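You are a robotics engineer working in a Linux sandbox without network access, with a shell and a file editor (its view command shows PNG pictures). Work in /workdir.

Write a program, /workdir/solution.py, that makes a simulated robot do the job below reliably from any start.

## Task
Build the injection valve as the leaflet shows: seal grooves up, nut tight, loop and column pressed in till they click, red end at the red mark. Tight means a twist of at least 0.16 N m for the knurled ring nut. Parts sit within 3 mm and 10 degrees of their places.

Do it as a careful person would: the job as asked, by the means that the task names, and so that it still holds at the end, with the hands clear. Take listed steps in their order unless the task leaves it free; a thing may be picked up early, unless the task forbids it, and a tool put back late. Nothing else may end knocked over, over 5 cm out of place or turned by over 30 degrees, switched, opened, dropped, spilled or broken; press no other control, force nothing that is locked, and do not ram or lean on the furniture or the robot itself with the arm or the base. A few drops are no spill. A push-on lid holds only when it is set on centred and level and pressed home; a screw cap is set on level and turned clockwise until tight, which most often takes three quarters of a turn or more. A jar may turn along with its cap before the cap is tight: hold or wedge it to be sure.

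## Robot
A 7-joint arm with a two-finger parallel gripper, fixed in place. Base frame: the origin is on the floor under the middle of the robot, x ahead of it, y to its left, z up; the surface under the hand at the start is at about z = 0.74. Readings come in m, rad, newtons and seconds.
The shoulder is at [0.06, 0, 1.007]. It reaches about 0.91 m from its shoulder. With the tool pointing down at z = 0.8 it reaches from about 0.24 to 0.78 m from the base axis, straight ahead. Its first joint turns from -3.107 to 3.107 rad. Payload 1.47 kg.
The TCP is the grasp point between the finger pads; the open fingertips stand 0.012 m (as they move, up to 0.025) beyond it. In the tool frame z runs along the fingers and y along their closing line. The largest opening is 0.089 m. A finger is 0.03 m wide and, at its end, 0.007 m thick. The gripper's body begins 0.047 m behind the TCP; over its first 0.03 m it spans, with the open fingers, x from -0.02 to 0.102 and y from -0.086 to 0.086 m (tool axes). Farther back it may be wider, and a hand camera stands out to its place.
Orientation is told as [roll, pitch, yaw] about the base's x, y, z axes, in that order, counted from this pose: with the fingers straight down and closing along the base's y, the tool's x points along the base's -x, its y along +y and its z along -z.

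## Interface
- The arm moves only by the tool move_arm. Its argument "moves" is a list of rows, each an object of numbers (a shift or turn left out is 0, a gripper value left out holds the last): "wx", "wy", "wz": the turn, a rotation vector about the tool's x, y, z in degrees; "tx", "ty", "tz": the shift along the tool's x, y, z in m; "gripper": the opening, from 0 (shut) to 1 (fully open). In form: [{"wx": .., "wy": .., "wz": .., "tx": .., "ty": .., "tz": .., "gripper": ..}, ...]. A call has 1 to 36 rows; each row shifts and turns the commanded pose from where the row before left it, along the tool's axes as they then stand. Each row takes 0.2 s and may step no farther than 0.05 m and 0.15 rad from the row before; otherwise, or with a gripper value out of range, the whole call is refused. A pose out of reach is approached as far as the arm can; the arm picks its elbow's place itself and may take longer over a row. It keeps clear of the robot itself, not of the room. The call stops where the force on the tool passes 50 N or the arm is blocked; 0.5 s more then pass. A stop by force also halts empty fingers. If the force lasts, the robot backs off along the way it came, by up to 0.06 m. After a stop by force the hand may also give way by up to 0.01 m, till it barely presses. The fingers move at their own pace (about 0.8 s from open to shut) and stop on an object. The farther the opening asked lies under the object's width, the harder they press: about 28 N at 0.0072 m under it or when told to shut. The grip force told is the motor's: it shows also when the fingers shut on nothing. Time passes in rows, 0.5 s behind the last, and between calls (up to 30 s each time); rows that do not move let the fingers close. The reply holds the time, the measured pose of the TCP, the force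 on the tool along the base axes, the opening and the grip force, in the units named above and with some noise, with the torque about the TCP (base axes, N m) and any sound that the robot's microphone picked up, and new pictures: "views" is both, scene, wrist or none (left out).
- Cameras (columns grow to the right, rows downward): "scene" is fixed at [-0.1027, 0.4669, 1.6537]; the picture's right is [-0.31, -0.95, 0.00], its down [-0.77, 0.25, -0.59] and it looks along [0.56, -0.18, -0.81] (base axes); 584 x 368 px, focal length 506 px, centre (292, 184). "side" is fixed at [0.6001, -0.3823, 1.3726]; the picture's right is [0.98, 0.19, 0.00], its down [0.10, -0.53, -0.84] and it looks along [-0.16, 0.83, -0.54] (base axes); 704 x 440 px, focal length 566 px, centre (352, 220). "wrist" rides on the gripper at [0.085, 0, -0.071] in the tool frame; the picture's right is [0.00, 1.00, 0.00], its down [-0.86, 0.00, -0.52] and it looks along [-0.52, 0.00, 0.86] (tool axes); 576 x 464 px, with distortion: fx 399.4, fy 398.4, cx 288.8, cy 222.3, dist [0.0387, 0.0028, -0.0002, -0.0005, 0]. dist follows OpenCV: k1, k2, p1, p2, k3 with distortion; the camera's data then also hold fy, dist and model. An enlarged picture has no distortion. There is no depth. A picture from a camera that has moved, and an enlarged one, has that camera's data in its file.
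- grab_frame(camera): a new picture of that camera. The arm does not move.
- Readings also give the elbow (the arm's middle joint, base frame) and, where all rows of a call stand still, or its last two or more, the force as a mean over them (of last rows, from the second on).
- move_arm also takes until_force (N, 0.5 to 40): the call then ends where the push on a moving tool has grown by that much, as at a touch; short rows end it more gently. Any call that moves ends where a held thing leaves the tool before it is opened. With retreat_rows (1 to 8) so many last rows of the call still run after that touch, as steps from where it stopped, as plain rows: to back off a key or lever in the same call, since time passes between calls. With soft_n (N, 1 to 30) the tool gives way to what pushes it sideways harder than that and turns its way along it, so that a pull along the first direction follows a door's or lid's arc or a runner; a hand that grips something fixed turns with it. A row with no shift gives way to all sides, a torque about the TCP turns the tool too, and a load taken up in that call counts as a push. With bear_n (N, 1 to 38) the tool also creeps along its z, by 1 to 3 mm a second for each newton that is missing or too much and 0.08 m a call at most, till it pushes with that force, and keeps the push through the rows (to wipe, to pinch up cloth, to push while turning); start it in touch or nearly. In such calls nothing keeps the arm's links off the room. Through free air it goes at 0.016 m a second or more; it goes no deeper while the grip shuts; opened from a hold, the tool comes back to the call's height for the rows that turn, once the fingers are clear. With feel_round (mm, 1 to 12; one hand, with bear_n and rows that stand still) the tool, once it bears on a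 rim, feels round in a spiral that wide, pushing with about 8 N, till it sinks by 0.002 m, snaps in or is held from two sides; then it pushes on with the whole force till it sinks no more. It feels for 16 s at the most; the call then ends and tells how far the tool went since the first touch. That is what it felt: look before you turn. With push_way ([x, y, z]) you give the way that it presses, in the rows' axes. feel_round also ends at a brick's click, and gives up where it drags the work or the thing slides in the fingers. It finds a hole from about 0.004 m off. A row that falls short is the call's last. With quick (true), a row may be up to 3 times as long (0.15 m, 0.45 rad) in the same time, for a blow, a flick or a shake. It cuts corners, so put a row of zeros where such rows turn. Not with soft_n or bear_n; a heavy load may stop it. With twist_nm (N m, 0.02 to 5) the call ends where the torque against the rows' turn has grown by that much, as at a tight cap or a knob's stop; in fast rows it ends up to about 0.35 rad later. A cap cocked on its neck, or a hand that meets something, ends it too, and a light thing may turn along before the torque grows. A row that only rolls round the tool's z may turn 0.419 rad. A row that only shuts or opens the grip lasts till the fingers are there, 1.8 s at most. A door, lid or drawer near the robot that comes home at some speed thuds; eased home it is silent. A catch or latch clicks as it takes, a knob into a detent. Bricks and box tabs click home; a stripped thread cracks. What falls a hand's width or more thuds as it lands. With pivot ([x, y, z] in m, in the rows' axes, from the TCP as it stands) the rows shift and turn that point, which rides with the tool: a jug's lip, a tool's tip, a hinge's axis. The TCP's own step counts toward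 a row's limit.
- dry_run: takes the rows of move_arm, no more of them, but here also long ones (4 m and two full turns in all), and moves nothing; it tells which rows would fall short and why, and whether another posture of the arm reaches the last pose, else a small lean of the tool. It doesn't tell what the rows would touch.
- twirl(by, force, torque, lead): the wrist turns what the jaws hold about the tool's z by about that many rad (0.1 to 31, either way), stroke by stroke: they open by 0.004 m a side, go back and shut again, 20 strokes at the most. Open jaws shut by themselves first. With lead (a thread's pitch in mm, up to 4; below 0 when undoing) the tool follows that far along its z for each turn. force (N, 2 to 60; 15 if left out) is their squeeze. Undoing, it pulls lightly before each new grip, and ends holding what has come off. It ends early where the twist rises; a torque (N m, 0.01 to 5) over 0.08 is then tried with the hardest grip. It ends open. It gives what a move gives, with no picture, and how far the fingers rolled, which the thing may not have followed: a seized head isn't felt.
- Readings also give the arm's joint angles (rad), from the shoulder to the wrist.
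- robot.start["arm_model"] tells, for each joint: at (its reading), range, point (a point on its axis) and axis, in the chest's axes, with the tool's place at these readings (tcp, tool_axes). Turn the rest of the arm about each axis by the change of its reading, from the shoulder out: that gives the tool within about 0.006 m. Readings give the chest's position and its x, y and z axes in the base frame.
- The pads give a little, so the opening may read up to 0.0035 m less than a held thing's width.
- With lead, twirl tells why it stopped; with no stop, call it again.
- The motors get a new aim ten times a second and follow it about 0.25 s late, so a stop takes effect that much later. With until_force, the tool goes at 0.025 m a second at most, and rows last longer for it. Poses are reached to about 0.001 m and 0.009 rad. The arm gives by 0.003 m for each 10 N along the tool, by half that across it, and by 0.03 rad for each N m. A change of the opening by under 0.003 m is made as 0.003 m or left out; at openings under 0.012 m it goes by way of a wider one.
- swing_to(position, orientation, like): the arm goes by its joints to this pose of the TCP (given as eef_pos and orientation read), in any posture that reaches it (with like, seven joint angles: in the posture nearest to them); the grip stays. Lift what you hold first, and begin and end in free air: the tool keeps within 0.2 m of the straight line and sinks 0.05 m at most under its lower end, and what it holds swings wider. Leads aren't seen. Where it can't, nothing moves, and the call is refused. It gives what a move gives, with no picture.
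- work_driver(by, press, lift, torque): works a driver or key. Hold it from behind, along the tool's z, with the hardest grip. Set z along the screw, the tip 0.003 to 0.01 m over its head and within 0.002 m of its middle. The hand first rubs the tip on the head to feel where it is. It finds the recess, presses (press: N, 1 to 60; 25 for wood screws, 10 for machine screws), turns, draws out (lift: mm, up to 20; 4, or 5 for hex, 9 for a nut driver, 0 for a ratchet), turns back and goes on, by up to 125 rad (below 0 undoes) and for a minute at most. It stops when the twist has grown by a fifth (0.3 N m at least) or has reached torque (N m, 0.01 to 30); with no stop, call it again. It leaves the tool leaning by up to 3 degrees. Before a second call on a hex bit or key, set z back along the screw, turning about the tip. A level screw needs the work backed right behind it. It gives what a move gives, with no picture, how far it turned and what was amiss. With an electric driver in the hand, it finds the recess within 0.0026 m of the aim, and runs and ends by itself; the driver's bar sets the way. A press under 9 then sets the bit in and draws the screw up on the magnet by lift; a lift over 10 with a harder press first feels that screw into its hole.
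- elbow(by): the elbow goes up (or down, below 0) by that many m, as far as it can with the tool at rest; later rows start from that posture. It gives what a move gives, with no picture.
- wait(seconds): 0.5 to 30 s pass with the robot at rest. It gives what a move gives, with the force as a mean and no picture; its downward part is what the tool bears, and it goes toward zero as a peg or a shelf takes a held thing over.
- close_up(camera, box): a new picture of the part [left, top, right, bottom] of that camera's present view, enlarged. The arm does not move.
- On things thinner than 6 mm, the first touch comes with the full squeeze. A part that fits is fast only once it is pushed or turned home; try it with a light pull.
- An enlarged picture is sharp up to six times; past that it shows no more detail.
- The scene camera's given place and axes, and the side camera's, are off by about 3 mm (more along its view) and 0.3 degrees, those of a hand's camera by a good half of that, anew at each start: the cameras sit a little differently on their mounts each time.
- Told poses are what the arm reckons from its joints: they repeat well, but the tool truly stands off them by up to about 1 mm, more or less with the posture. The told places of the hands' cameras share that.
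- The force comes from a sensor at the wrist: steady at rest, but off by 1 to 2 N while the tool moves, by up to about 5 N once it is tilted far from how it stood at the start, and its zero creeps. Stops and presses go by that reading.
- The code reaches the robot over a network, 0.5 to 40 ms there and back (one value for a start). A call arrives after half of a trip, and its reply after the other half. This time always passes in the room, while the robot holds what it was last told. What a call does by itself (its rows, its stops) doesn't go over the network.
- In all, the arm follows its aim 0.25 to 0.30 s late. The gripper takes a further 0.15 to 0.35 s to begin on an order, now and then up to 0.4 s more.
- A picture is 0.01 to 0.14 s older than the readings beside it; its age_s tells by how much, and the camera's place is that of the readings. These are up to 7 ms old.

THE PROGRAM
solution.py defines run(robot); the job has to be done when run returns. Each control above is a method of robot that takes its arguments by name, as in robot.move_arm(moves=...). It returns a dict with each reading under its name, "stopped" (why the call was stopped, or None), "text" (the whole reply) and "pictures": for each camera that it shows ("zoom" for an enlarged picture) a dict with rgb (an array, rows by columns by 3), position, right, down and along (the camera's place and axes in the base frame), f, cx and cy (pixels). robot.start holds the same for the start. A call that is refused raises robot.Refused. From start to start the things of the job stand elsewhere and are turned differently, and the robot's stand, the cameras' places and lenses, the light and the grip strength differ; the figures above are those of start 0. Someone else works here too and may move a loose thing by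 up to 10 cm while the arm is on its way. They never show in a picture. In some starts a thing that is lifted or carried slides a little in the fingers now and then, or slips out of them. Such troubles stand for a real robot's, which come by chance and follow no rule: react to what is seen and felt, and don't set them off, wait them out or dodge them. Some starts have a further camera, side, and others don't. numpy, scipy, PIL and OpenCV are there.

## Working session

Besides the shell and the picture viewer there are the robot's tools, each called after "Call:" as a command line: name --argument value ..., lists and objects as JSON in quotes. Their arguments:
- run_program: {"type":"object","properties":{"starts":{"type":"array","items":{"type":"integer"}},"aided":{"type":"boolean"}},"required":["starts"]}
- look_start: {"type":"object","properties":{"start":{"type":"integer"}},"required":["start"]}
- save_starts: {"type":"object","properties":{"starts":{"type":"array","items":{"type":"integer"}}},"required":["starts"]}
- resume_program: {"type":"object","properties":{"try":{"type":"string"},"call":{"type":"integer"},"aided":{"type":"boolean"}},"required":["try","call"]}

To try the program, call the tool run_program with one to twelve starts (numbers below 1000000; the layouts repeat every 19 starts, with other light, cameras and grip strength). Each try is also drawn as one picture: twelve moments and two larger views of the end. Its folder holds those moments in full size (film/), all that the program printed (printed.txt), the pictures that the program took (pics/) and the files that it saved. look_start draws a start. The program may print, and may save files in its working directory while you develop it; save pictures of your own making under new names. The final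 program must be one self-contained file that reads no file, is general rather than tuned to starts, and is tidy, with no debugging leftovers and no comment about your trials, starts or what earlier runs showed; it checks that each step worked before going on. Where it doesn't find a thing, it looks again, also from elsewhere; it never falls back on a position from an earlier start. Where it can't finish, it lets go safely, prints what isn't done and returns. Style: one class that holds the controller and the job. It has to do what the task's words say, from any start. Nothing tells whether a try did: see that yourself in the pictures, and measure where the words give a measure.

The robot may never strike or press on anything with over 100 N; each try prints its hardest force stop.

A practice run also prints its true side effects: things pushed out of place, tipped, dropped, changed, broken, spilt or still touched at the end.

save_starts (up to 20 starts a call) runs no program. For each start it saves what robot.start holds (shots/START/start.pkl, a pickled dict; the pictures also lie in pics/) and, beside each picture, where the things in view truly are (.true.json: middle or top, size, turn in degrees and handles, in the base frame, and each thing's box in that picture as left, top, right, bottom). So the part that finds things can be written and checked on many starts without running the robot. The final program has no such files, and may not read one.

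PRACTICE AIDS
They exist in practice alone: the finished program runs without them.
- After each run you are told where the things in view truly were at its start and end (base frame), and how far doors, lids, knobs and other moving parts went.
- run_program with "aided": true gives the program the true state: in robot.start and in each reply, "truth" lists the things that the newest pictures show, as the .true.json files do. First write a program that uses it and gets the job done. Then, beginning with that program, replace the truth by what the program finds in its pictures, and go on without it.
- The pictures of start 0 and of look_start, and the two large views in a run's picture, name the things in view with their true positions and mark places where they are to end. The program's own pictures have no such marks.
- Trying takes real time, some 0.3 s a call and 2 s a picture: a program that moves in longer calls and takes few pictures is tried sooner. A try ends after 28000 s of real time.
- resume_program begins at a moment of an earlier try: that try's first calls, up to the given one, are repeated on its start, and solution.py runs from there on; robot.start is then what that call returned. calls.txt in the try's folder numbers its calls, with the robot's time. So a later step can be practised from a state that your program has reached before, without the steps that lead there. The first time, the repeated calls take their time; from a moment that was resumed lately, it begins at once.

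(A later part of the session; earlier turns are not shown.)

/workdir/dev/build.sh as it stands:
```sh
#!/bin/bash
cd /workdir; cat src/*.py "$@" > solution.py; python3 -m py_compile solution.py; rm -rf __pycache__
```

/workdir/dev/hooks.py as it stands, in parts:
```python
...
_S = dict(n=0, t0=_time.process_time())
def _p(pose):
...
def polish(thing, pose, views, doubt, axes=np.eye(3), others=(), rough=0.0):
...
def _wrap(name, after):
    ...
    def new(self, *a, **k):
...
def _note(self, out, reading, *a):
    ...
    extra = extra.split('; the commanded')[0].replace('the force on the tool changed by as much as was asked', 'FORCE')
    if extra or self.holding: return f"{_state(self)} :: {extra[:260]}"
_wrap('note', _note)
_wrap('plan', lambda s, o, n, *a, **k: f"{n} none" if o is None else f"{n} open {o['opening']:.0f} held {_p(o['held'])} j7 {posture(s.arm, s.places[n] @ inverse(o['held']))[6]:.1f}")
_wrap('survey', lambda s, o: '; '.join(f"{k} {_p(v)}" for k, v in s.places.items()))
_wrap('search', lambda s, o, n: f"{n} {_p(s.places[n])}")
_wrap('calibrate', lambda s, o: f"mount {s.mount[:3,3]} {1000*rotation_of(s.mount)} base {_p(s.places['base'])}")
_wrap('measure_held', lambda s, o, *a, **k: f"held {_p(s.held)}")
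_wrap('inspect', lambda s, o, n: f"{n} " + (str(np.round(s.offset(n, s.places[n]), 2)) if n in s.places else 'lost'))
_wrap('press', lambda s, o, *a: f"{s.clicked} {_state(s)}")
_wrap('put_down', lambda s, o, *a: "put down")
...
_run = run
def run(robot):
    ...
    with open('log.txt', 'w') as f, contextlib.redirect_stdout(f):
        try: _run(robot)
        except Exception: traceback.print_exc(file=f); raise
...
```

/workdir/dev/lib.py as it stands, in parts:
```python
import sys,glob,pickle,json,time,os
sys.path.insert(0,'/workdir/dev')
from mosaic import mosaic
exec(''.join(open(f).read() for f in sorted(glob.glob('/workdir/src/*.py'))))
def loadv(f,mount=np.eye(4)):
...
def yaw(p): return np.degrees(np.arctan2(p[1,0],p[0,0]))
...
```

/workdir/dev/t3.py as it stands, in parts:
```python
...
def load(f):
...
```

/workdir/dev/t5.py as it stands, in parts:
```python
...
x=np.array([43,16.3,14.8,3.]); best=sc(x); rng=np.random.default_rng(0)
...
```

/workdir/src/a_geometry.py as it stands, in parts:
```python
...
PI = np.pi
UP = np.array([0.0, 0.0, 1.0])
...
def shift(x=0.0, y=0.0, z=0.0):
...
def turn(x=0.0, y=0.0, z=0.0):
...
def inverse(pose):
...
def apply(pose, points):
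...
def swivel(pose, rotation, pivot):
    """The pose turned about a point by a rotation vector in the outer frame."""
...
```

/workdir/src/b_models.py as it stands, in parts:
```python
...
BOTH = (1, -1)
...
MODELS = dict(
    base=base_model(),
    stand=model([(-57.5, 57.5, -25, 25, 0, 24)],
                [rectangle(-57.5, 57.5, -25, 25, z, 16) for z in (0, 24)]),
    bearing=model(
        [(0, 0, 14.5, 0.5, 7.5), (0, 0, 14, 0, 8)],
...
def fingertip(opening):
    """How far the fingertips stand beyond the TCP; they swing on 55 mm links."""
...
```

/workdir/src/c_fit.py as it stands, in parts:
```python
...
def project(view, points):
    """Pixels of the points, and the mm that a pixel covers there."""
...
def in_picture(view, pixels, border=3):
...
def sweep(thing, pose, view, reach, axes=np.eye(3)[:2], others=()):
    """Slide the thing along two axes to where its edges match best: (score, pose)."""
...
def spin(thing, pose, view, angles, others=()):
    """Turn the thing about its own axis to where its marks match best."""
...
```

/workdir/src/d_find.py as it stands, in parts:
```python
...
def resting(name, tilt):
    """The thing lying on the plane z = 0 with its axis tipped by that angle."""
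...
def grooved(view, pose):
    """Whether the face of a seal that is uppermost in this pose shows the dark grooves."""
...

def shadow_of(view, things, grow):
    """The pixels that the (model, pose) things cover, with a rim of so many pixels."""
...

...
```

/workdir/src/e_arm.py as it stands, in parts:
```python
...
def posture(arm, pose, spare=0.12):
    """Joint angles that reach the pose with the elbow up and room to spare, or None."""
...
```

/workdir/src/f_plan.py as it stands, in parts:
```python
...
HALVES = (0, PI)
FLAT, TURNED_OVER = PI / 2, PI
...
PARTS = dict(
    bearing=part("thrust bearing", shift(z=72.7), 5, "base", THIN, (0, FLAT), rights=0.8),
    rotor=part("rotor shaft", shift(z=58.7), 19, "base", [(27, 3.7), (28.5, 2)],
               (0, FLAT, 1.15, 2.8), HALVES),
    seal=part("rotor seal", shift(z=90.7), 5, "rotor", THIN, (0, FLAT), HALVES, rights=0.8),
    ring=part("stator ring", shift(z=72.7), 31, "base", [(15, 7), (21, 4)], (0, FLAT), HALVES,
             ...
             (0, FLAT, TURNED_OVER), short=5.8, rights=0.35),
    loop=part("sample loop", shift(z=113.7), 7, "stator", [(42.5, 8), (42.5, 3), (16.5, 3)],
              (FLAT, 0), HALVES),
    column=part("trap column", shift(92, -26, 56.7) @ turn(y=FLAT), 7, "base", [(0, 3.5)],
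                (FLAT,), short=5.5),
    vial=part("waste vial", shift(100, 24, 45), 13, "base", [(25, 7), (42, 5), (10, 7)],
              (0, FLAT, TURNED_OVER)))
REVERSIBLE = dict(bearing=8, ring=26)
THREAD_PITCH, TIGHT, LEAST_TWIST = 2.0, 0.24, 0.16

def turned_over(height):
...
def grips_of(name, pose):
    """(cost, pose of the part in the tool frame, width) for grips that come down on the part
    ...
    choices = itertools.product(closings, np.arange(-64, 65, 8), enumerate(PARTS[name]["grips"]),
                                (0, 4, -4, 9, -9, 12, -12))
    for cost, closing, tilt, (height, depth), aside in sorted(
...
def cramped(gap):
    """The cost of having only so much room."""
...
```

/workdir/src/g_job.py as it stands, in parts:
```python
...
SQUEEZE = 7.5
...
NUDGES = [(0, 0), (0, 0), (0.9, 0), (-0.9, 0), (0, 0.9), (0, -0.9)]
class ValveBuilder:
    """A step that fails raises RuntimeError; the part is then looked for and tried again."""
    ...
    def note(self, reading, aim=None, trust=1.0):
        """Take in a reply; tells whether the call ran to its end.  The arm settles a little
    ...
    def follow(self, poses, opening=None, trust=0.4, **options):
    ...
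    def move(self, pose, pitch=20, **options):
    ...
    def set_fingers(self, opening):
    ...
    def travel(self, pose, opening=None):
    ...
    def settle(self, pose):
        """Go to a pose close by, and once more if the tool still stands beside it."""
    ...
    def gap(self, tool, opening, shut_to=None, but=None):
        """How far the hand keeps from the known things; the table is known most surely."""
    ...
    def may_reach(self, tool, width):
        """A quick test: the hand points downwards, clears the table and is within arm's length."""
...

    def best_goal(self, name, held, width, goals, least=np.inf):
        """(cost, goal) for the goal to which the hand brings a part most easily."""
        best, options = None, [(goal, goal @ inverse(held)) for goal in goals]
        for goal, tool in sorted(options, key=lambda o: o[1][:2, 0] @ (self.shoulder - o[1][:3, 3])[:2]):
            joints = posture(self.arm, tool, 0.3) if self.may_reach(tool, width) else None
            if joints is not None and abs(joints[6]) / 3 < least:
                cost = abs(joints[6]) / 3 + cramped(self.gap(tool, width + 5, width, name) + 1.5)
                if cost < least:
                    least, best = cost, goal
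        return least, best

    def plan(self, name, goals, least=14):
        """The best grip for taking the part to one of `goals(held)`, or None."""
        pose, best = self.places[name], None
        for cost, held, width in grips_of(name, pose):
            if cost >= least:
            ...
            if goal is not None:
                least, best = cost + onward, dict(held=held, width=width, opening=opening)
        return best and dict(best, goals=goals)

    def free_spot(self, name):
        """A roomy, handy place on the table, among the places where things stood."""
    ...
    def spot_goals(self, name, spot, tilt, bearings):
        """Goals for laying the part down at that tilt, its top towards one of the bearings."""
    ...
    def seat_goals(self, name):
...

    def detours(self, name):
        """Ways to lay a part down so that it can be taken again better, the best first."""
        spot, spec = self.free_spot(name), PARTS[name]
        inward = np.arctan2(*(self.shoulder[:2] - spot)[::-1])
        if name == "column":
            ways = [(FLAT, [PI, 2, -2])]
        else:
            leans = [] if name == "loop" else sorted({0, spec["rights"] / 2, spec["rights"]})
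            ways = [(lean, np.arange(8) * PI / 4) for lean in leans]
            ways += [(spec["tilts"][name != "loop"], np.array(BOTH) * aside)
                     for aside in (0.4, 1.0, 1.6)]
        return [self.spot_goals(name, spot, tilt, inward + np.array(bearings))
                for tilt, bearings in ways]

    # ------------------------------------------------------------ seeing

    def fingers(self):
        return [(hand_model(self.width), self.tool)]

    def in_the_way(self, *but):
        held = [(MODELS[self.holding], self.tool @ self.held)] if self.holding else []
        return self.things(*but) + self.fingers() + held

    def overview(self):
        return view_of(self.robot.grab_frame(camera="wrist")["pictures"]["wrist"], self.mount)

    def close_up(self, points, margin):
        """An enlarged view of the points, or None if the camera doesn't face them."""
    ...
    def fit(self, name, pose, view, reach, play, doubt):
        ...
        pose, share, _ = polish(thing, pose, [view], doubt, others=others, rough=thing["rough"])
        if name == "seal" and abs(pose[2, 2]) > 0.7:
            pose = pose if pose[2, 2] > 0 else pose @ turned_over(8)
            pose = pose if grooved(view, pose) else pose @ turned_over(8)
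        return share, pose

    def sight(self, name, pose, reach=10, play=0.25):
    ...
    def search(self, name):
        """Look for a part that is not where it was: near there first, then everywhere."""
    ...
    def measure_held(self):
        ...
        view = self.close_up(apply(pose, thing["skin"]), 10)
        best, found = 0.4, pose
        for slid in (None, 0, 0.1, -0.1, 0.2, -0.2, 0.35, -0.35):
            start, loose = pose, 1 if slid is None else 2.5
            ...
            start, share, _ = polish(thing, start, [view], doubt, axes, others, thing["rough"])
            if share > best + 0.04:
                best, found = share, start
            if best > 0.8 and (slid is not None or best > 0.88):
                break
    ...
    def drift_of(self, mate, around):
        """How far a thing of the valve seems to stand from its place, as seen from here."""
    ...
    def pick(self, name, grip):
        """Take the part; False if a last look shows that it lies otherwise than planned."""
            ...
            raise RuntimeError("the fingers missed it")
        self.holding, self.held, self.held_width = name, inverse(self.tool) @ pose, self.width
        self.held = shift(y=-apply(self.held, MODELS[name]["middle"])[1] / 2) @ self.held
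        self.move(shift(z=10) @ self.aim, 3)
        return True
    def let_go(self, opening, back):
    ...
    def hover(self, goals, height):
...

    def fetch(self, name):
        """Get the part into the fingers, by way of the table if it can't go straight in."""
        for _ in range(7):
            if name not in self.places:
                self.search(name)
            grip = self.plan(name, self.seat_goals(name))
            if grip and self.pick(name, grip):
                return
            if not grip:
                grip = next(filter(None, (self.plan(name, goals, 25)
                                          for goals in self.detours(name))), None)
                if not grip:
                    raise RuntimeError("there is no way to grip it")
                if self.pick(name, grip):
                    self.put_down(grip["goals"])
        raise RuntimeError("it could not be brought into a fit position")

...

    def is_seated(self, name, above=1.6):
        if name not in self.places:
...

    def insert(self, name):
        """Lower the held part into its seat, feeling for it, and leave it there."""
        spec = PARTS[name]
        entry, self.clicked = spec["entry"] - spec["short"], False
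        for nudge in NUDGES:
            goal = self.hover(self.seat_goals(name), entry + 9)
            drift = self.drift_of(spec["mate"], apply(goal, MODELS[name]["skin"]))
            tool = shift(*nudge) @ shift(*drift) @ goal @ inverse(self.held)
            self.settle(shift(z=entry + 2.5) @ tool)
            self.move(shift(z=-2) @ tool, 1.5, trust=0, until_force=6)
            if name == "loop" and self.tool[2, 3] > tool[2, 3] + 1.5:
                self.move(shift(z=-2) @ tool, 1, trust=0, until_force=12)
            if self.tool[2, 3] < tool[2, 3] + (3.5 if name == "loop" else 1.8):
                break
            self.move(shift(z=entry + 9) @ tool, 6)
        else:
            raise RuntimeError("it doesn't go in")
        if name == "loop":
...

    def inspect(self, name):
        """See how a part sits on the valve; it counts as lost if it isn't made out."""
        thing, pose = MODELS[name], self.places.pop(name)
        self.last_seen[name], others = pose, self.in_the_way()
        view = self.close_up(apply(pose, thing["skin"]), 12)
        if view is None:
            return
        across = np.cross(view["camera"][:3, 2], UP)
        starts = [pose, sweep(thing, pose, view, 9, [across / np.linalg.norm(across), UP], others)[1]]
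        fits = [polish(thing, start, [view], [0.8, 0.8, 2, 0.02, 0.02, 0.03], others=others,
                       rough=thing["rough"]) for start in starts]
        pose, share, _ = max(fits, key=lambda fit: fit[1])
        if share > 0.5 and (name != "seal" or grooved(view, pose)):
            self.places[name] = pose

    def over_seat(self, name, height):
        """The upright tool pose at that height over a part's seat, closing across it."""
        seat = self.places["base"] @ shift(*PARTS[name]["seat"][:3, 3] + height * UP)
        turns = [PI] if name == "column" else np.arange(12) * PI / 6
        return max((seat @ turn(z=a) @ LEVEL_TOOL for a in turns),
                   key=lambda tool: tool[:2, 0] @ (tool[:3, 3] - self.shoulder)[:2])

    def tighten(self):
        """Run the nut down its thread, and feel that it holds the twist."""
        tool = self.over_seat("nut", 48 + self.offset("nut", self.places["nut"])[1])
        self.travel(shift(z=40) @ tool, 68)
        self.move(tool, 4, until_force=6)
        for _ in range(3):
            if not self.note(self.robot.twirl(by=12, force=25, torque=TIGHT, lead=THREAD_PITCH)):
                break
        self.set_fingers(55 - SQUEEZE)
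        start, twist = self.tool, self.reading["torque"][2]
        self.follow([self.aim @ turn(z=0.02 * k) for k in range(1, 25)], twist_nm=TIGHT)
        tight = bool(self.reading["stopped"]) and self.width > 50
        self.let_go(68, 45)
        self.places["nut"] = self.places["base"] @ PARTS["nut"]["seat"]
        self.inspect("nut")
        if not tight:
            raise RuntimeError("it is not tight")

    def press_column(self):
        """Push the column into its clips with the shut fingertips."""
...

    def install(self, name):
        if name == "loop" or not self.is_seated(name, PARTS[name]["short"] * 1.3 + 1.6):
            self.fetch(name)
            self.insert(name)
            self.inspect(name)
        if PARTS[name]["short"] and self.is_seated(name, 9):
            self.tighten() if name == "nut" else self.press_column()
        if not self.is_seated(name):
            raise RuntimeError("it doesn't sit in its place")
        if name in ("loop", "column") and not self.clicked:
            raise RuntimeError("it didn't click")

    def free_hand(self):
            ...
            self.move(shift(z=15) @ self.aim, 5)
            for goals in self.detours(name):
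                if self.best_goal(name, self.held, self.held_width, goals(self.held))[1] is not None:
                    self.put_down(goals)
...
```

View /workdir/m.png

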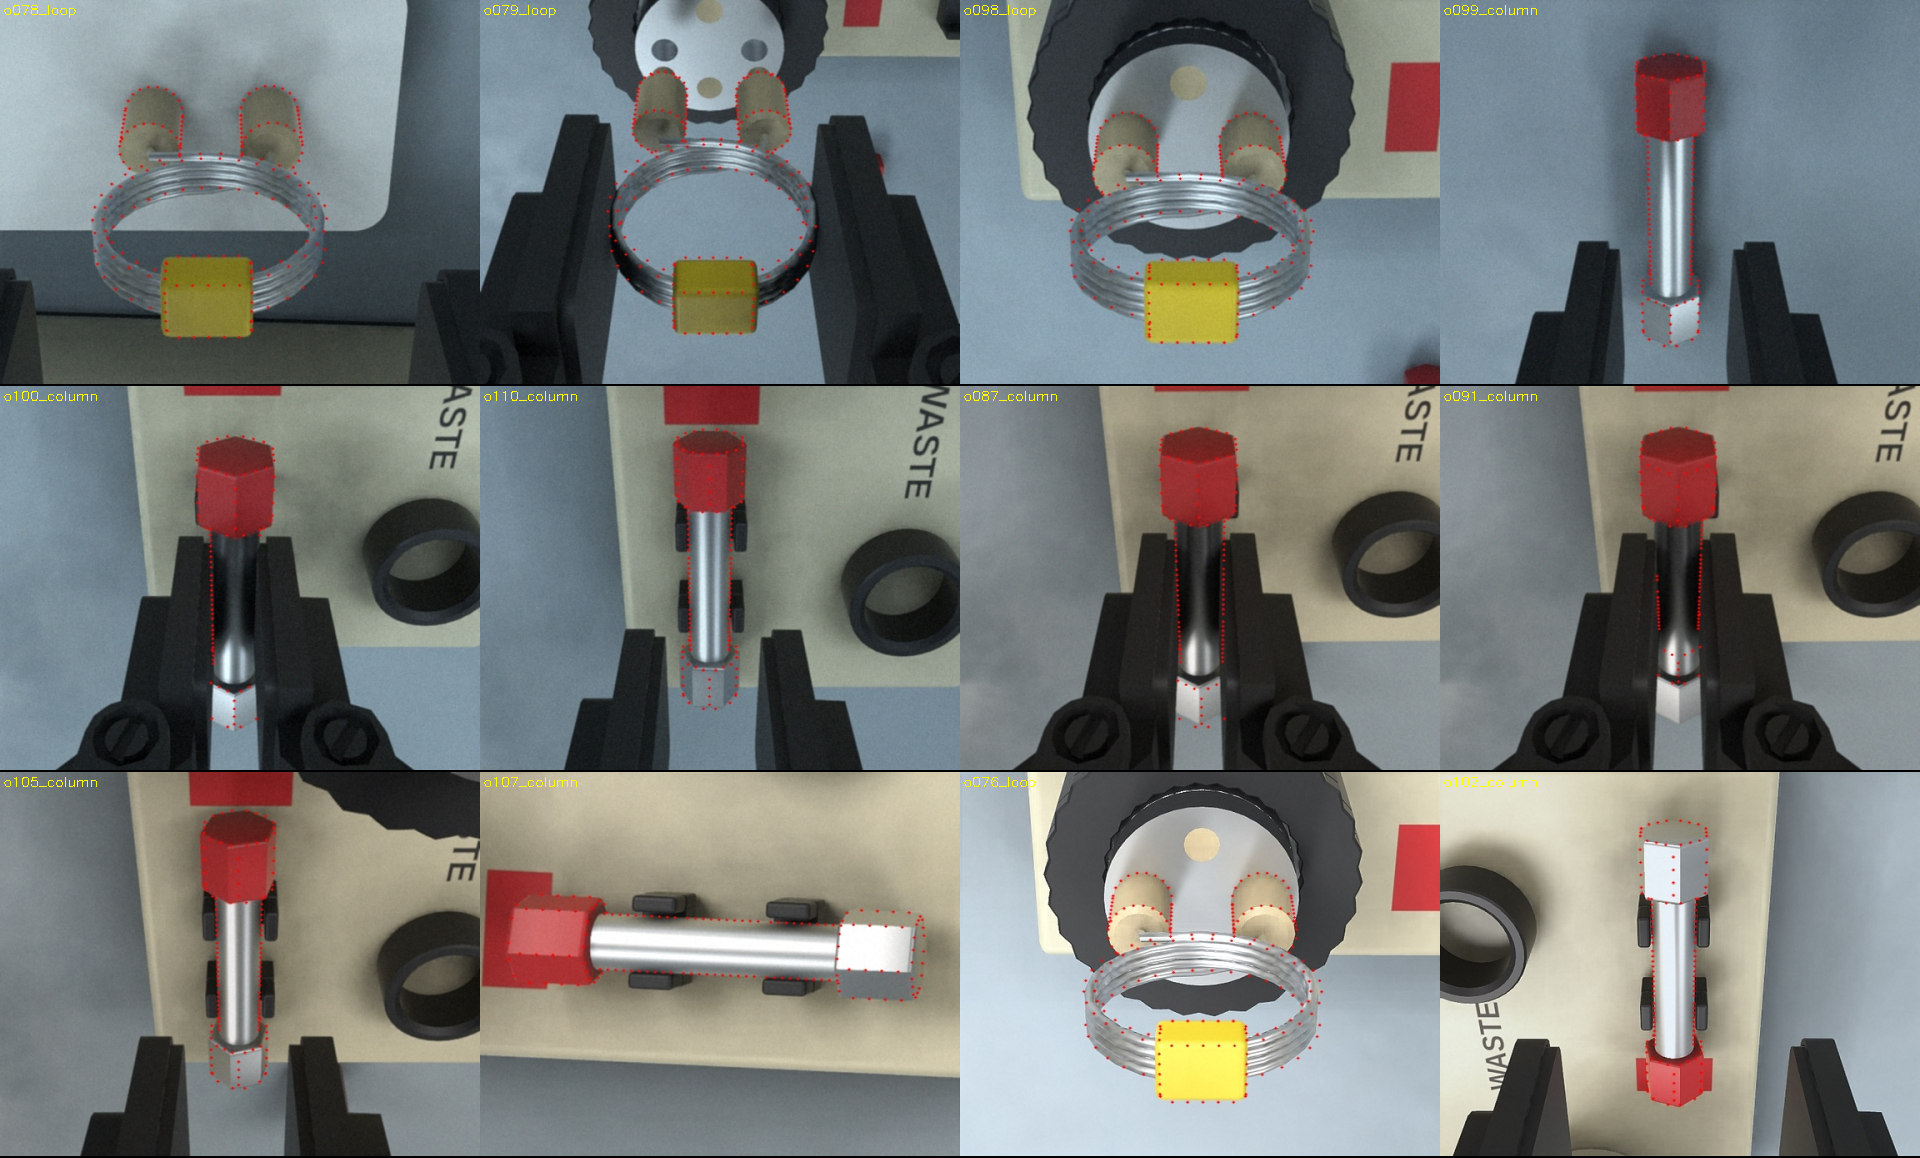

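```bash
cd /workdir && grep -v '^   o.* \(base\|stand\)' runs/017_start0/log.txt | sed -n '/plan seal/,/no way/p' | cut -c1-200; cat > dev/t4.py <<'E'
from t3 import *
b=load(sorted(glob.glob('runs/017_start0/state_*'),key=os.path.getmtime)[-1])
name='seal'; pose=b.places[name]
print(pose,b.free_spot(name))
goals=b.detours(name)[3]
import collections
C=collections.Counter()
for cost,held,width in grips_of(name,pose):
    tool=pose@inverse(held); t=round(np.degrees(np.arccos(-tool[2,2])))*np.sign(tool[2,0])
    if abs(t)<45: continue
    a=b.may_reach(tool,width); g=[b.may_reach(x@inverse(held),width) for x in goals(held)]
    C[t,a,any(g)]+=1
for k in sorted(C): print(k,C[k])
E
python3 dev/t4.py
```

```text
[85 cpu2] plan seal open 39 held [ 0.   0.  28.7] y-75.0 t0.0 j7 1.3
   o36 seal 0.99 n132 [304.2 605.4 740.4] y69.1 t0.0 d[ 0.2 -0.1  0.2]
[97]  F[ 0.5 -0.1 -0.3] T[0.02, 0.07, -0.01] w28.9 part [-159.5   32.8   10.1] y114.3 t0.0 :: 
install seal: it slipped out of the fingers
[99 cpu2] attempt === ('seal',) False
   o37 seal 0.98 n121 [309.5 610.7 739.8] y121.9 t0.0 d[-0.   0.1 -0.2]
[103] search seal [309.5 610.7 747.8] y121.9 t0.0
[103 cpu1] plan seal none
[103 cpu1] plan seal none
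[103 cpu2] plan seal none
[103 cpu2] plan seal none
[103 cpu1] plan seal none
[103 cpu1] plan seal none
[103 cpu1] plan seal none
install seal: there is no way to grip it
[103 cpu1] plan seal none
[103 cpu1] plan seal none
[103 cpu2] plan seal none
[103 cpu2] plan seal none
[103 cpu1] plan seal none
[103 cpu1] plan seal none
[103 cpu1] plan seal none
install seal: there is no way to grip it
[103 cpu1] plan seal none
[103 cpu1] plan seal none
[103 cpu2] plan seal none
[103 cpu2] plan seal none
[103 cpu1] plan seal none
[103 cpu1] plan seal none
[103 cpu1] plan seal none
install seal: there is no way to grip it
[103 cpu1] plan seal none
[103 cpu1] plan seal none
[103 cpu2] plan seal none
[103 cpu2] plan seal none
[103 cpu1] plan seal none
[103 cpu1] plan seal none
[103 cpu1] plan seal none
install seal: there is no way to grip it
[103 cpu1] plan seal none
[103 cpu2] plan seal none
[103 cpu2] plan seal none
[103 cpu2] plan seal none
[103 cpu1] plan seal none
[103 cpu1] plan seal none
[103 cpu2] plan seal none
install seal: there is no way to grip it
[103 cpu1] plan seal none
[103 cpu2] plan seal none
[103 cpu2] plan seal none
[103 cpu2] plan seal none
[103 cpu1] plan seal none
[103 cpu1] plan seal none
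[103 cpu1] plan seal none
install seal: there is no way to grip it
[[ -0.53   0.85  -0.   309.47]
 [  0.85   0.53  -0.   610.75]
 [ -0.    -0.    -1.   747.77]
 [  0.     0.     0.     1.  ]] [435.73 247.3 ]
(np.float64(-64.0), np.False_, False) 96
(np.float64(-64.0), np.False_, True) 408
(np.float64(-56.0), np.False_, False) 168
(np.float64(-56.0), np.False_, True) 336
(np.float64(-48.0), np.False_, False) 216
(np.float64(-48.0), np.False_, True) 288
(np.float64(48.0), np.False_, False) 202
(np.float64(48.0), np.False_, True) 288
(np.float64(48.0), np.True_, False) 14
(np.float64(56.0), np.False_, False) 155
(np.float64(56.0), np.False_, True) 336
(np.float64(56.0), np.True_, False) 13
(np.float64(64.0), np.False_, False) 84
(np.float64(64.0), np.False_, True) 408
(np.float64(64.0), np.True_, False) 12
```

```bash
cd /workdir && cat > dev/sub.py <<'E'
def sub(p,a,b):
    p='/workdir/src/'+{'a':'a_geometry','b':'b_models','c':'c_fit','d':'d_find','e':'e_arm','f':'f_plan','g':'g_job'}[p]+'.py'
    s=open(p).read(); assert s.count(a)==1,(p,s.count(a),a); open(p,'w').write(s.replace(a,b))
def swap(name,new,p='g'):
    """replace a whole def (method or function)"""
    import re
    p='/workdir/src/'+{'a':'a_geometry','b':'b_models','c':'c_fit','d':'d_find','e':'e_arm','f':'f_plan','g':'g_job'}[p]+'.py'
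    L=open(p).read().split('\n')
    i=[k for k,l in enumerate(L) if re.match(r'\s*def '+name+r'\(',l)]; assert len(i)==1,(name,i); i=i[0]
    ind=len(L[i])-len(L[i].lstrip()); j=i+1
    while j<len(L) and (not L[j].strip() or len(L[j])-len(L[j].lstrip())>ind): j+=1
    while not L[j-1].strip(): j-=1
    L[i:j+(0 if new else 1)]=new.strip('\n').split('\n') if new else []
    open(p,'w').write('\n'.join(L))
E
cat > /tmp/e.py <<'E'
import sys; sys.path.insert(0,'/workdir/dev')
from sub import *
sub('f','''[(42.5, 8), (42.5, 3), (16.5, 3)],
              (FLAT, 0), HALVES),''','''[(42.5, 8), (42.5, 2), (16.5, 3)],
              (FLAT, 0), HALVES),''')
sub('f','''7, "base", [(0, 3.5)],
                (FLAT,), short=5.5),''','''7, "base",
                [(0, 3.5), (29, 3.5), (-29, 3.5)], (FLAT,), short=5.5),''')
sub('f','''              (0, FLAT, TURNED_OVER)))
''','''              (0, FLAT, TURNED_OVER), rights=0.2))
''')
sub('f','(0, 4, -4, 9, -9, 12, -12))','(0, 4, -4, 9, -9, 12, -12, 13.5, -13.5))')
sub('f','THREAD_PITCH, TIGHT, LEAST_TWIST = 2.0, 0.24, 0.16','CLICKING = dict(loop=61.5, column=5)\nTHREAD_PITCH, TIGHT = 2.0, 0.24')
sub('d','''def shadow_of(''','''def facing(name, view, pose):
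    """The pose, turned end for end if the seal's grooves or the column's red end ask for it."""
    if name == "seal" and abs(pose[2, 2]) > 0.7:
        pose = pose if pose[2, 2] > 0 else pose @ turned_over(8)
        return pose if grooved(view, pose) else pose @ turned_over(8)
    if name == "column":
        pixels = project(view, apply(pose, [[0, 0, -29], [0, 0, 29]]))[0]
        if in_picture(view, pixels).all():
            first, second = (view["tone"][v, u] @ [1, -1, 0] for u, v in pixels.astype(int))
            return pose if first > second - 0.1 else pose @ turned_over(0)
    return pose


def shadow_of(''')
sub('g','''        if name == "seal" and abs(pose[2, 2]) > 0.7:
            pose = pose if pose[2, 2] > 0 else pose @ turned_over(8)
            pose = pose if grooved(view, pose) else pose @ turned_over(8)
        return share, pose
''','''        return share, facing(name, view, pose)
''')
swap('best_goal','''
    def best_goal(self, name, held, width, goals, least=np.inf):
        """(cost, goal) for the goal to which the hand brings a part most easily."""
        best, options = None, [(goal, goal @ inverse(held)) for goal in goals]
        for goal, tool in sorted(options, key=lambda o: o[1][:2, 0] @ (self.shoulder - o[1][:3, 3])[:2]):
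            cost = 6 * (1 + tool[2, 2])
            if cost >= least or not self.may_reach(tool, width):
                continue
            joints = posture(self.arm, tool, 0.3)
            if joints is not None and cost + abs(joints[6]) / 3 < least:
                cost += abs(joints[6]) / 3 + cramped(self.gap(tool, width + 5, width, name) + 1.5)
                if cost < least:
                    least, best = cost, goal
        return least, best
''')
sub('g','def plan(self, name, goals, least=14):','def plan(self, name, goals, least):')
swap('detours','''
    def detours(self, name):
        """Ways to lay a part down so that it can be taken again better, the best first:
        those that leave it standing, and those that leave it lying."""
        spot, spec = self.free_spot(name), PARTS[name]
        inward = np.arctan2(*(self.shoulder[:2] - spot)[::-1])
        leans = [] if name in CLICKING else sorted({0, spec["rights"] / 2, spec["rights"]})
        side = spec["tilts"][name not in CLICKING]
        bearings = [[PI, 2, -2]] if name == "column" else np.outer((0.4, 1.0, 1.6), BOTH)
        return ([self.spot_goals(name, spot, lean, inward + np.arange(8) * PI / 4) for lean in leans],
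                [self.spot_goals(name, spot, tilt, inward + np.array(asides))
                 for tilt in (side, side + 0.1) for asides in bearings])

    def choose_grip(self, name):
        """An easy grip that takes the part to its seat; else one that leads to such a grip;
        else an awkward one; else one that at least lays it down differently."""
        seat, (standing, lying) = self.seat_goals(name), self.detours(name)
        steady = standing if PARTS[name]["rights"] else []
        for goals, limit in [(seat, 9)] + [(way, 25) for way in (*steady, seat, *standing, *lying)]:
            grip = self.plan(name, goals, limit)
            if grip and (goals is seat or abs(grip["goal"] - self.places[name])[:3, 2:].max(0)
                         @ [100, 1] > 40):
                return dict(grip, detour=None if goals is seat else goals)
        raise RuntimeError("there is no way to grip it")
''')
sub('g','''dict(held=held, width=width, opening=opening)
        return best and dict(best, goals=goals)
''','''dict(held=held, width=width, opening=opening, goal=goal)
        return best
''')
swap('fetch','''
    def fetch(self, name):
        """Get the part into the fingers, by way of the table if it can't go straight in;
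        False if it turns out to be in its seat."""
        for _ in range(7):
            if name not in self.places:
                self.search(name)
            if self.is_seated(name):
                return False
            grip = self.choose_grip(name)
            if self.pick(name, grip):
                if not grip["detour"]:
                    return True
                self.put_down(grip["detour"])
        raise RuntimeError("it could not be brought into a fit position")
''')
swap('is_seated','''
    def is_seated(self, name):
        """Whether the part is in its seat; the nut need not be screwed down for that."""
        if name not in self.places:
            return False
        beside, height, angle = self.offset(name, self.places[name])
        return beside < 2.3 and -2.5 < height < (9 if name == "nut" else 2) and angle < 0.11
''')
swap('press','')
swap('insert','''
    def insert(self, name):
        """Lower the held part into its seat, feeling for it, and leave it there."""
        spec = PARTS[name]
        entry = spec["entry"] - spec["short"]
        for nudge in NUDGES:
            goal = self.hover(self.seat_goals(name), entry + 9)
            drift = self.drift_of(spec["mate"], apply(goal, MODELS[name]["skin"]))
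            tool = shift(*nudge) @ shift(*drift) @ goal @ inverse(self.held)
            self.settle(shift(z=entry + 2.5) @ tool)
            self.move(shift(z=-2) @ tool, 1.5, trust=0, until_force=6)
            if self.tool[2, 3] < tool[2, 3] + 2:
                self.let_go(self.held_width + 7, 40)
                return
            self.move(shift(z=entry + 9) @ tool, 6)
        raise RuntimeError("it doesn't go in")
''')
swap('inspect','''
    def inspect(self, name):
        """See how a part sits on the valve; it counts as lost if it isn't made out."""
        thing, pose = MODELS[name], self.places.pop(name)
        self.last_seen[name], others = pose, self.in_the_way()
        view = self.close_up(apply(pose, thing["skin"]), 12)
        if view is None:
            return
        across = np.cross(view["camera"][:3, 2], UP)
        axes = [across / np.linalg.norm(across), UP]
        seat = apply(self.places["base"] @ PARTS[name]["seat"], thing["middle"])
        best = 0.45
        for start in (shift(*seat - apply(pose, thing["middle"])) @ pose, pose,
                      sweep(thing, pose, view, 9, axes, others)[1]):
            if name == "column":
                start = spin(thing, start, view, np.arange(0, PI / 3, 0.05), others)
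            found, share, _ = polish(thing, start, [view], [0.7, 0.7, 2, 0.02, 0.02, 0.03],
                                     others=others, rough=thing["rough"])
            if share > best + 0.04:
                best, self.places[name] = share, facing(name, view, found)
''')
swap('tighten','''
    def tighten(self):
        """Run the nut down its thread, and feel that it holds the twist."""
        tool = self.over_seat("nut", 48 + self.offset("nut", self.places["nut"])[1])
        self.travel(shift(z=40) @ tool, 68)
        self.move(tool, 4, until_force=6)
        for _ in range(3):
            if not self.note(self.robot.twirl(by=12, force=25, torque=TIGHT, lead=THREAD_PITCH)):
                break
        self.set_fingers(55 - SQUEEZE)
        self.follow([self.aim @ turn(z=0.02 * k) for k in range(1, 25)], twist_nm=TIGHT)
        tight = bool(self.reading["stopped"]) and self.width > 50
        self.let_go(68, 45)
        self.places["nut"] = self.places["base"] @ PARTS["nut"]["seat"]
        self.inspect("nut")
        if not tight or not self.is_seated("nut") or self.offset("nut", self.places["nut"])[1] > 2:
            raise RuntimeError("it is not tight")
''')
swap('press_column','''
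    def press_home(self, name):
        """Push the part down with the shut fingertips, harder each time, till it clicks.
        Under load the hand strays outwards, so it is aimed a little inwards."""
        tool = self.over_seat(name, CLICKING[name] + fingertip(0))
        inward = (self.shoulder - tool[:3, 3]) * [1, 1, 0]
        way = 0.4 * inward / np.linalg.norm(inward) - UP
        self.travel(shift(z=14) @ tool, 0)
        self.set_fingers(0)
        self.settle(shift(z=4) @ tool)
        self.move(tool, 1, trust=0, until_force=8)
        for depth in (3, 5, 7, 9, 11):
            if self.clicked or self.reading["ft_force"][2] > 33:
                break
            self.move(shift(*depth * way) @ tool, 1, trust=0, until_force=25)
        self.move(shift(z=3) @ tool, 2, trust=0)
        self.move(shift(z=40) @ tool, 10, opening=45)
        self.inspect(name)
        if not self.clicked:
            raise RuntimeError("it didn't click")
''')
swap('install','''
    def install(self, name):
        if self.fetch(name):
            self.insert(name)
            self.inspect(name)
        if self.is_seated(name) and name == "nut":
            self.tighten()
        if self.is_seated(name) and name in CLICKING and not self.clicked:
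            self.press_home(name)
        if not self.is_seated(name):
            raise RuntimeError("it doesn't sit in its place")
''')
sub('g','''        self.holding, self.held, self.held_width = name, inverse(self.tool) @ pose, self.width
''','''        self.holding, self.held, self.held_width = name, inverse(self.tool) @ pose, self.width
        self.clicked = False
''')
sub('g','''            for goals in self.detours(name):
''','''            for goals in itertools.chain(*self.detours(name)):
''')
sub('g','''        best, found = 0.4, pose
''','''        if self.holding == "column":
            pose = spin(thing, pose, view, np.arange(-PI / 6, PI / 6, 0.05), others)
        best, found = 0.4, pose
''')
sub('g','''            if share > best + 0.04:
                best, found = share, start
''','''            share -= 0.4 * abs(slid or 0)
            if share > best + 0.04:
                best, found = share, start
''')
E
python3 /tmp/e.py && python3 - <<'E'
p='/workdir/dev/hooks.py'; s=open(p).read()
s=s.replace("_wrap('press', ","_wrap('press_home', ")
s=s.replace('''_wrap('plan', lambda s, o, n, *a, **k: f"{n} none" if o is None else f"{n} open {o['opening']:.0f} held {_p(o['held'])} j7 {posture(s.arm, s.places[n] @ inverse(o['held']))[6]:.1f}")''','''_tl = lambda p: f"{np.degrees(np.arccos(np.clip(-p[2,2],-1,1)))*np.sign(p[2,0]):.0f}"
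_wrap('choose_grip', lambda s, o, n: f"{n} {'DETOUR ' + _p(o['goal']) if o['detour'] else 'direct'} tilt {_tl(s.places[n] @ inverse(o['held']))}>{_tl(o['goal'] @ inverse(o['held']))} open {o['opening']:.0f} held {_p(o['held'])}")
_NAMES = dict(bearing='thrust bearing', rotor='rotor shaft', seal='rotor seal', ring='stator ring', stator='stator', nut='knurled ring nut', loop='sample loop', column='trap column', vial='waste vial', stand='valve parts stand')
def _err(name, pose):
    tr = _S.get('truth') or []
    tr = tr.get('things', []) if isinstance(tr, dict) else tr
    for t in tr:
        if t['name'] == _NAMES.get(name):
            return f" ERR{np.round(apply(pose, MODELS[name]['middle']) - 1000 * np.array(t['centre']), 1)} true y{t['yaw']} t{t.get('tilt')}"
    return ''
_view_of = view_of
class _Spy:
    def __init__(s, r): s.r = r
    def __getattr__(s, k):
        f = getattr(s.r, k)
        if k not in ('close_up', 'grab_frame'): return f
        def g(**kw):
            o = f(**kw); _S['truth'] = o.get('truth'); return o
        return g''')
s=s.replace('''f"held {_p(s.held)}")''','''f"held {_p(s.held)}" + _err(s.holding, s.tool @ s.held))''')
s=s.replace('''f"{n} {_p(s.places[n])}")''','''f"{n} {_p(s.places[n])} up{s.places[n][2,2]:.1f}" + _err(n, s.places[n]))''')
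s=s.replace('''(str(np.round(s.offset(n, s.places[n]), 2)) if''','''(str(np.round(s.offset(n, s.places[n]), 2)) + _err(n, s.places[n]) if''')
s=s.replace("try: _run(robot)","try: _run(_Spy(robot))")
s=s.replace("if extra or self.holding: return","if extra or self.holding or self.width < 2: return")
open(p,'w').write(s)
E
cat > dev/t3.py <<'E'
from lib import *
def load(f):
    b=ValveBuilder.__new__(ValveBuilder); b.__dict__.update(pickle.load(open(f,'rb'))); b.holding=None; return b
tl=lambda p:round(np.degrees(np.arccos(np.clip(-p[2,2],-1,1)))*np.sign(p[2,0]))
def chain(b,name,log):
    for step in range(5):
        try: g=b.choose_grip(name)
        except RuntimeError: log.append('NONE'); return False
        goal=g['goal']
        log.append(f"{'D' if not g['detour'] else 't%d:'%(180-abs(tl(goal)))}{tl(b.places[name]@inverse(g['held']))}>{tl(goal@inverse(g['held']))}")
        if not g['detour']: return True
        up=abs(goal[2,2]) if name in REVERSIBLE else goal[2,2]
        if up>0.5: goal=shift(*goal[:2,3],740)@turn(z=rng.uniform(0,6.3) if name!='rotor' else np.radians(yaw(goal)))
        elif name=='seal': goal=swivel(goal,np.cross(UP,goal[:3,2])*goal[2,2],goal[:3,3])
        b.places[name]=goal
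    log.append('LOOP'); return False
rng=np.random.default_rng(0)
if __name__=='__main__':
  for name in sys.argv[1:]:
    for tilt in list(PARTS[name]['tilts'])+[PI]*(name=='seal'):
        if tilt==0: continue
        out=[];t=time.time()
        for k in range(5):
            b=load(sorted(glob.glob('runs/016_start0/state_*'),key=os.path.getmtime)[2])
            for n in PARTS:
                if n==name: break
                b.places[n]=b.places['base']@PARTS[n]['seat']
            xy=[(330,220),(480,250),(590,390),(300,600),(560,120)][k]
            b.places[name]=shift(*xy,740)@turn(z=rng.uniform(0,6.3))@resting(name,tilt)@turn(z=rng.uniform(0,6.3)*(name!='loop'))
            log=[]; chain(b,name,log); out.append(' '.join(log))
        print(name,round(tilt,2),' | '.join(out),round(time.time()-t),'s',flush=True)
E
dev/build.sh dev/hooks.py; (timeout 550 python3 dev/t3.py loop seal column bearing > /tmp/a.txt 2>&1 & timeout 550 python3 dev/t3.py rotor ring stator > /tmp/b.txt 2>&1; wait); cat /tmp/a.txt /tmp/b.txt
```

```text
loop 1.57 D24>-66 | D-32>58 | D24>-66 | D24>-66 | D32>-58 2 s
seal 1.57 t23:-40>27 D0>0 | t180:-24>66 D0>0 | t180:-24>66 D0>0 | t23:-40>27 D0>0 | t23:-40>27 D0>0 15 s
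seal 3.14 t96:64>-20 D-40>50 | t96:64>-20 t180:-24>66 D0>0 | t96:64>-20 t180:-24>66 D0>0 | t96:64>-20 t23:-40>27 D0>0 | t96:64>-20 t23:-40>27 D0>0 131 s
column 1.57 D0>0 | D-8>-8 | D-8>-8 | D0>0 | D0>0 3 s
bearing 1.57 t23:-24>43 D0>0 | t180:-24>66 D0>0 | t23:-8>59 D0>0 | t157:-16>57 D0>0 | t46:0>44 D0>0 37 s
rotor 1.57 t180:-32>58 D0>0 | D-32>58 | D32>-58 | t180:-40>50 D0>0 | NONE 16 s
rotor 1.15 D-32>34 | D0>-66 | t180:24>-42 D0>0 | D24>-42 | t90:-16>8 D32>-58 15 s
rotor 2.8 t90:-8>62 t180:40>-50 D0>0 | t90:56>-16 D24>-66 | t90:56>-16 D-24>66 | NONE | t90:48>-23 t180:-40>50 D0>0 46 s
ring 1.57 D-24>66 | D-40>50 | t14:32>-44 D0>0 | D32>-58 | D24>-66 9 s
stator 1.89 t20:64>-24 D0>0 | t20:-32>56 D0>0 | t20:-32>56 D0>0 | t20:-24>64 D0>0 | t20:-32>56 D0>0 7 s
stator 3.14 t108:32>-40 t20:48>-40 D0>0 | t108:32>-40 t20:-32>56 D0>0 | t108:32>-40 t20:-32>56 D0>0 | t108:32>-40 t20:48>-40 D0>0 | t108:32>-40 t20:48>-40 D0>0 149 s
```

```bash
cd /workdir && python3 - <<'E'
import sys; sys.path.insert(0,'/workdir/dev')
from sub import *
sub('g','cost = 6 * (1 + tool[2, 2])','cost = 20 * (1 + tool[2, 2]) ** 2')
E
dev/build.sh dev/hooks.py
```

```text
(no output)
```

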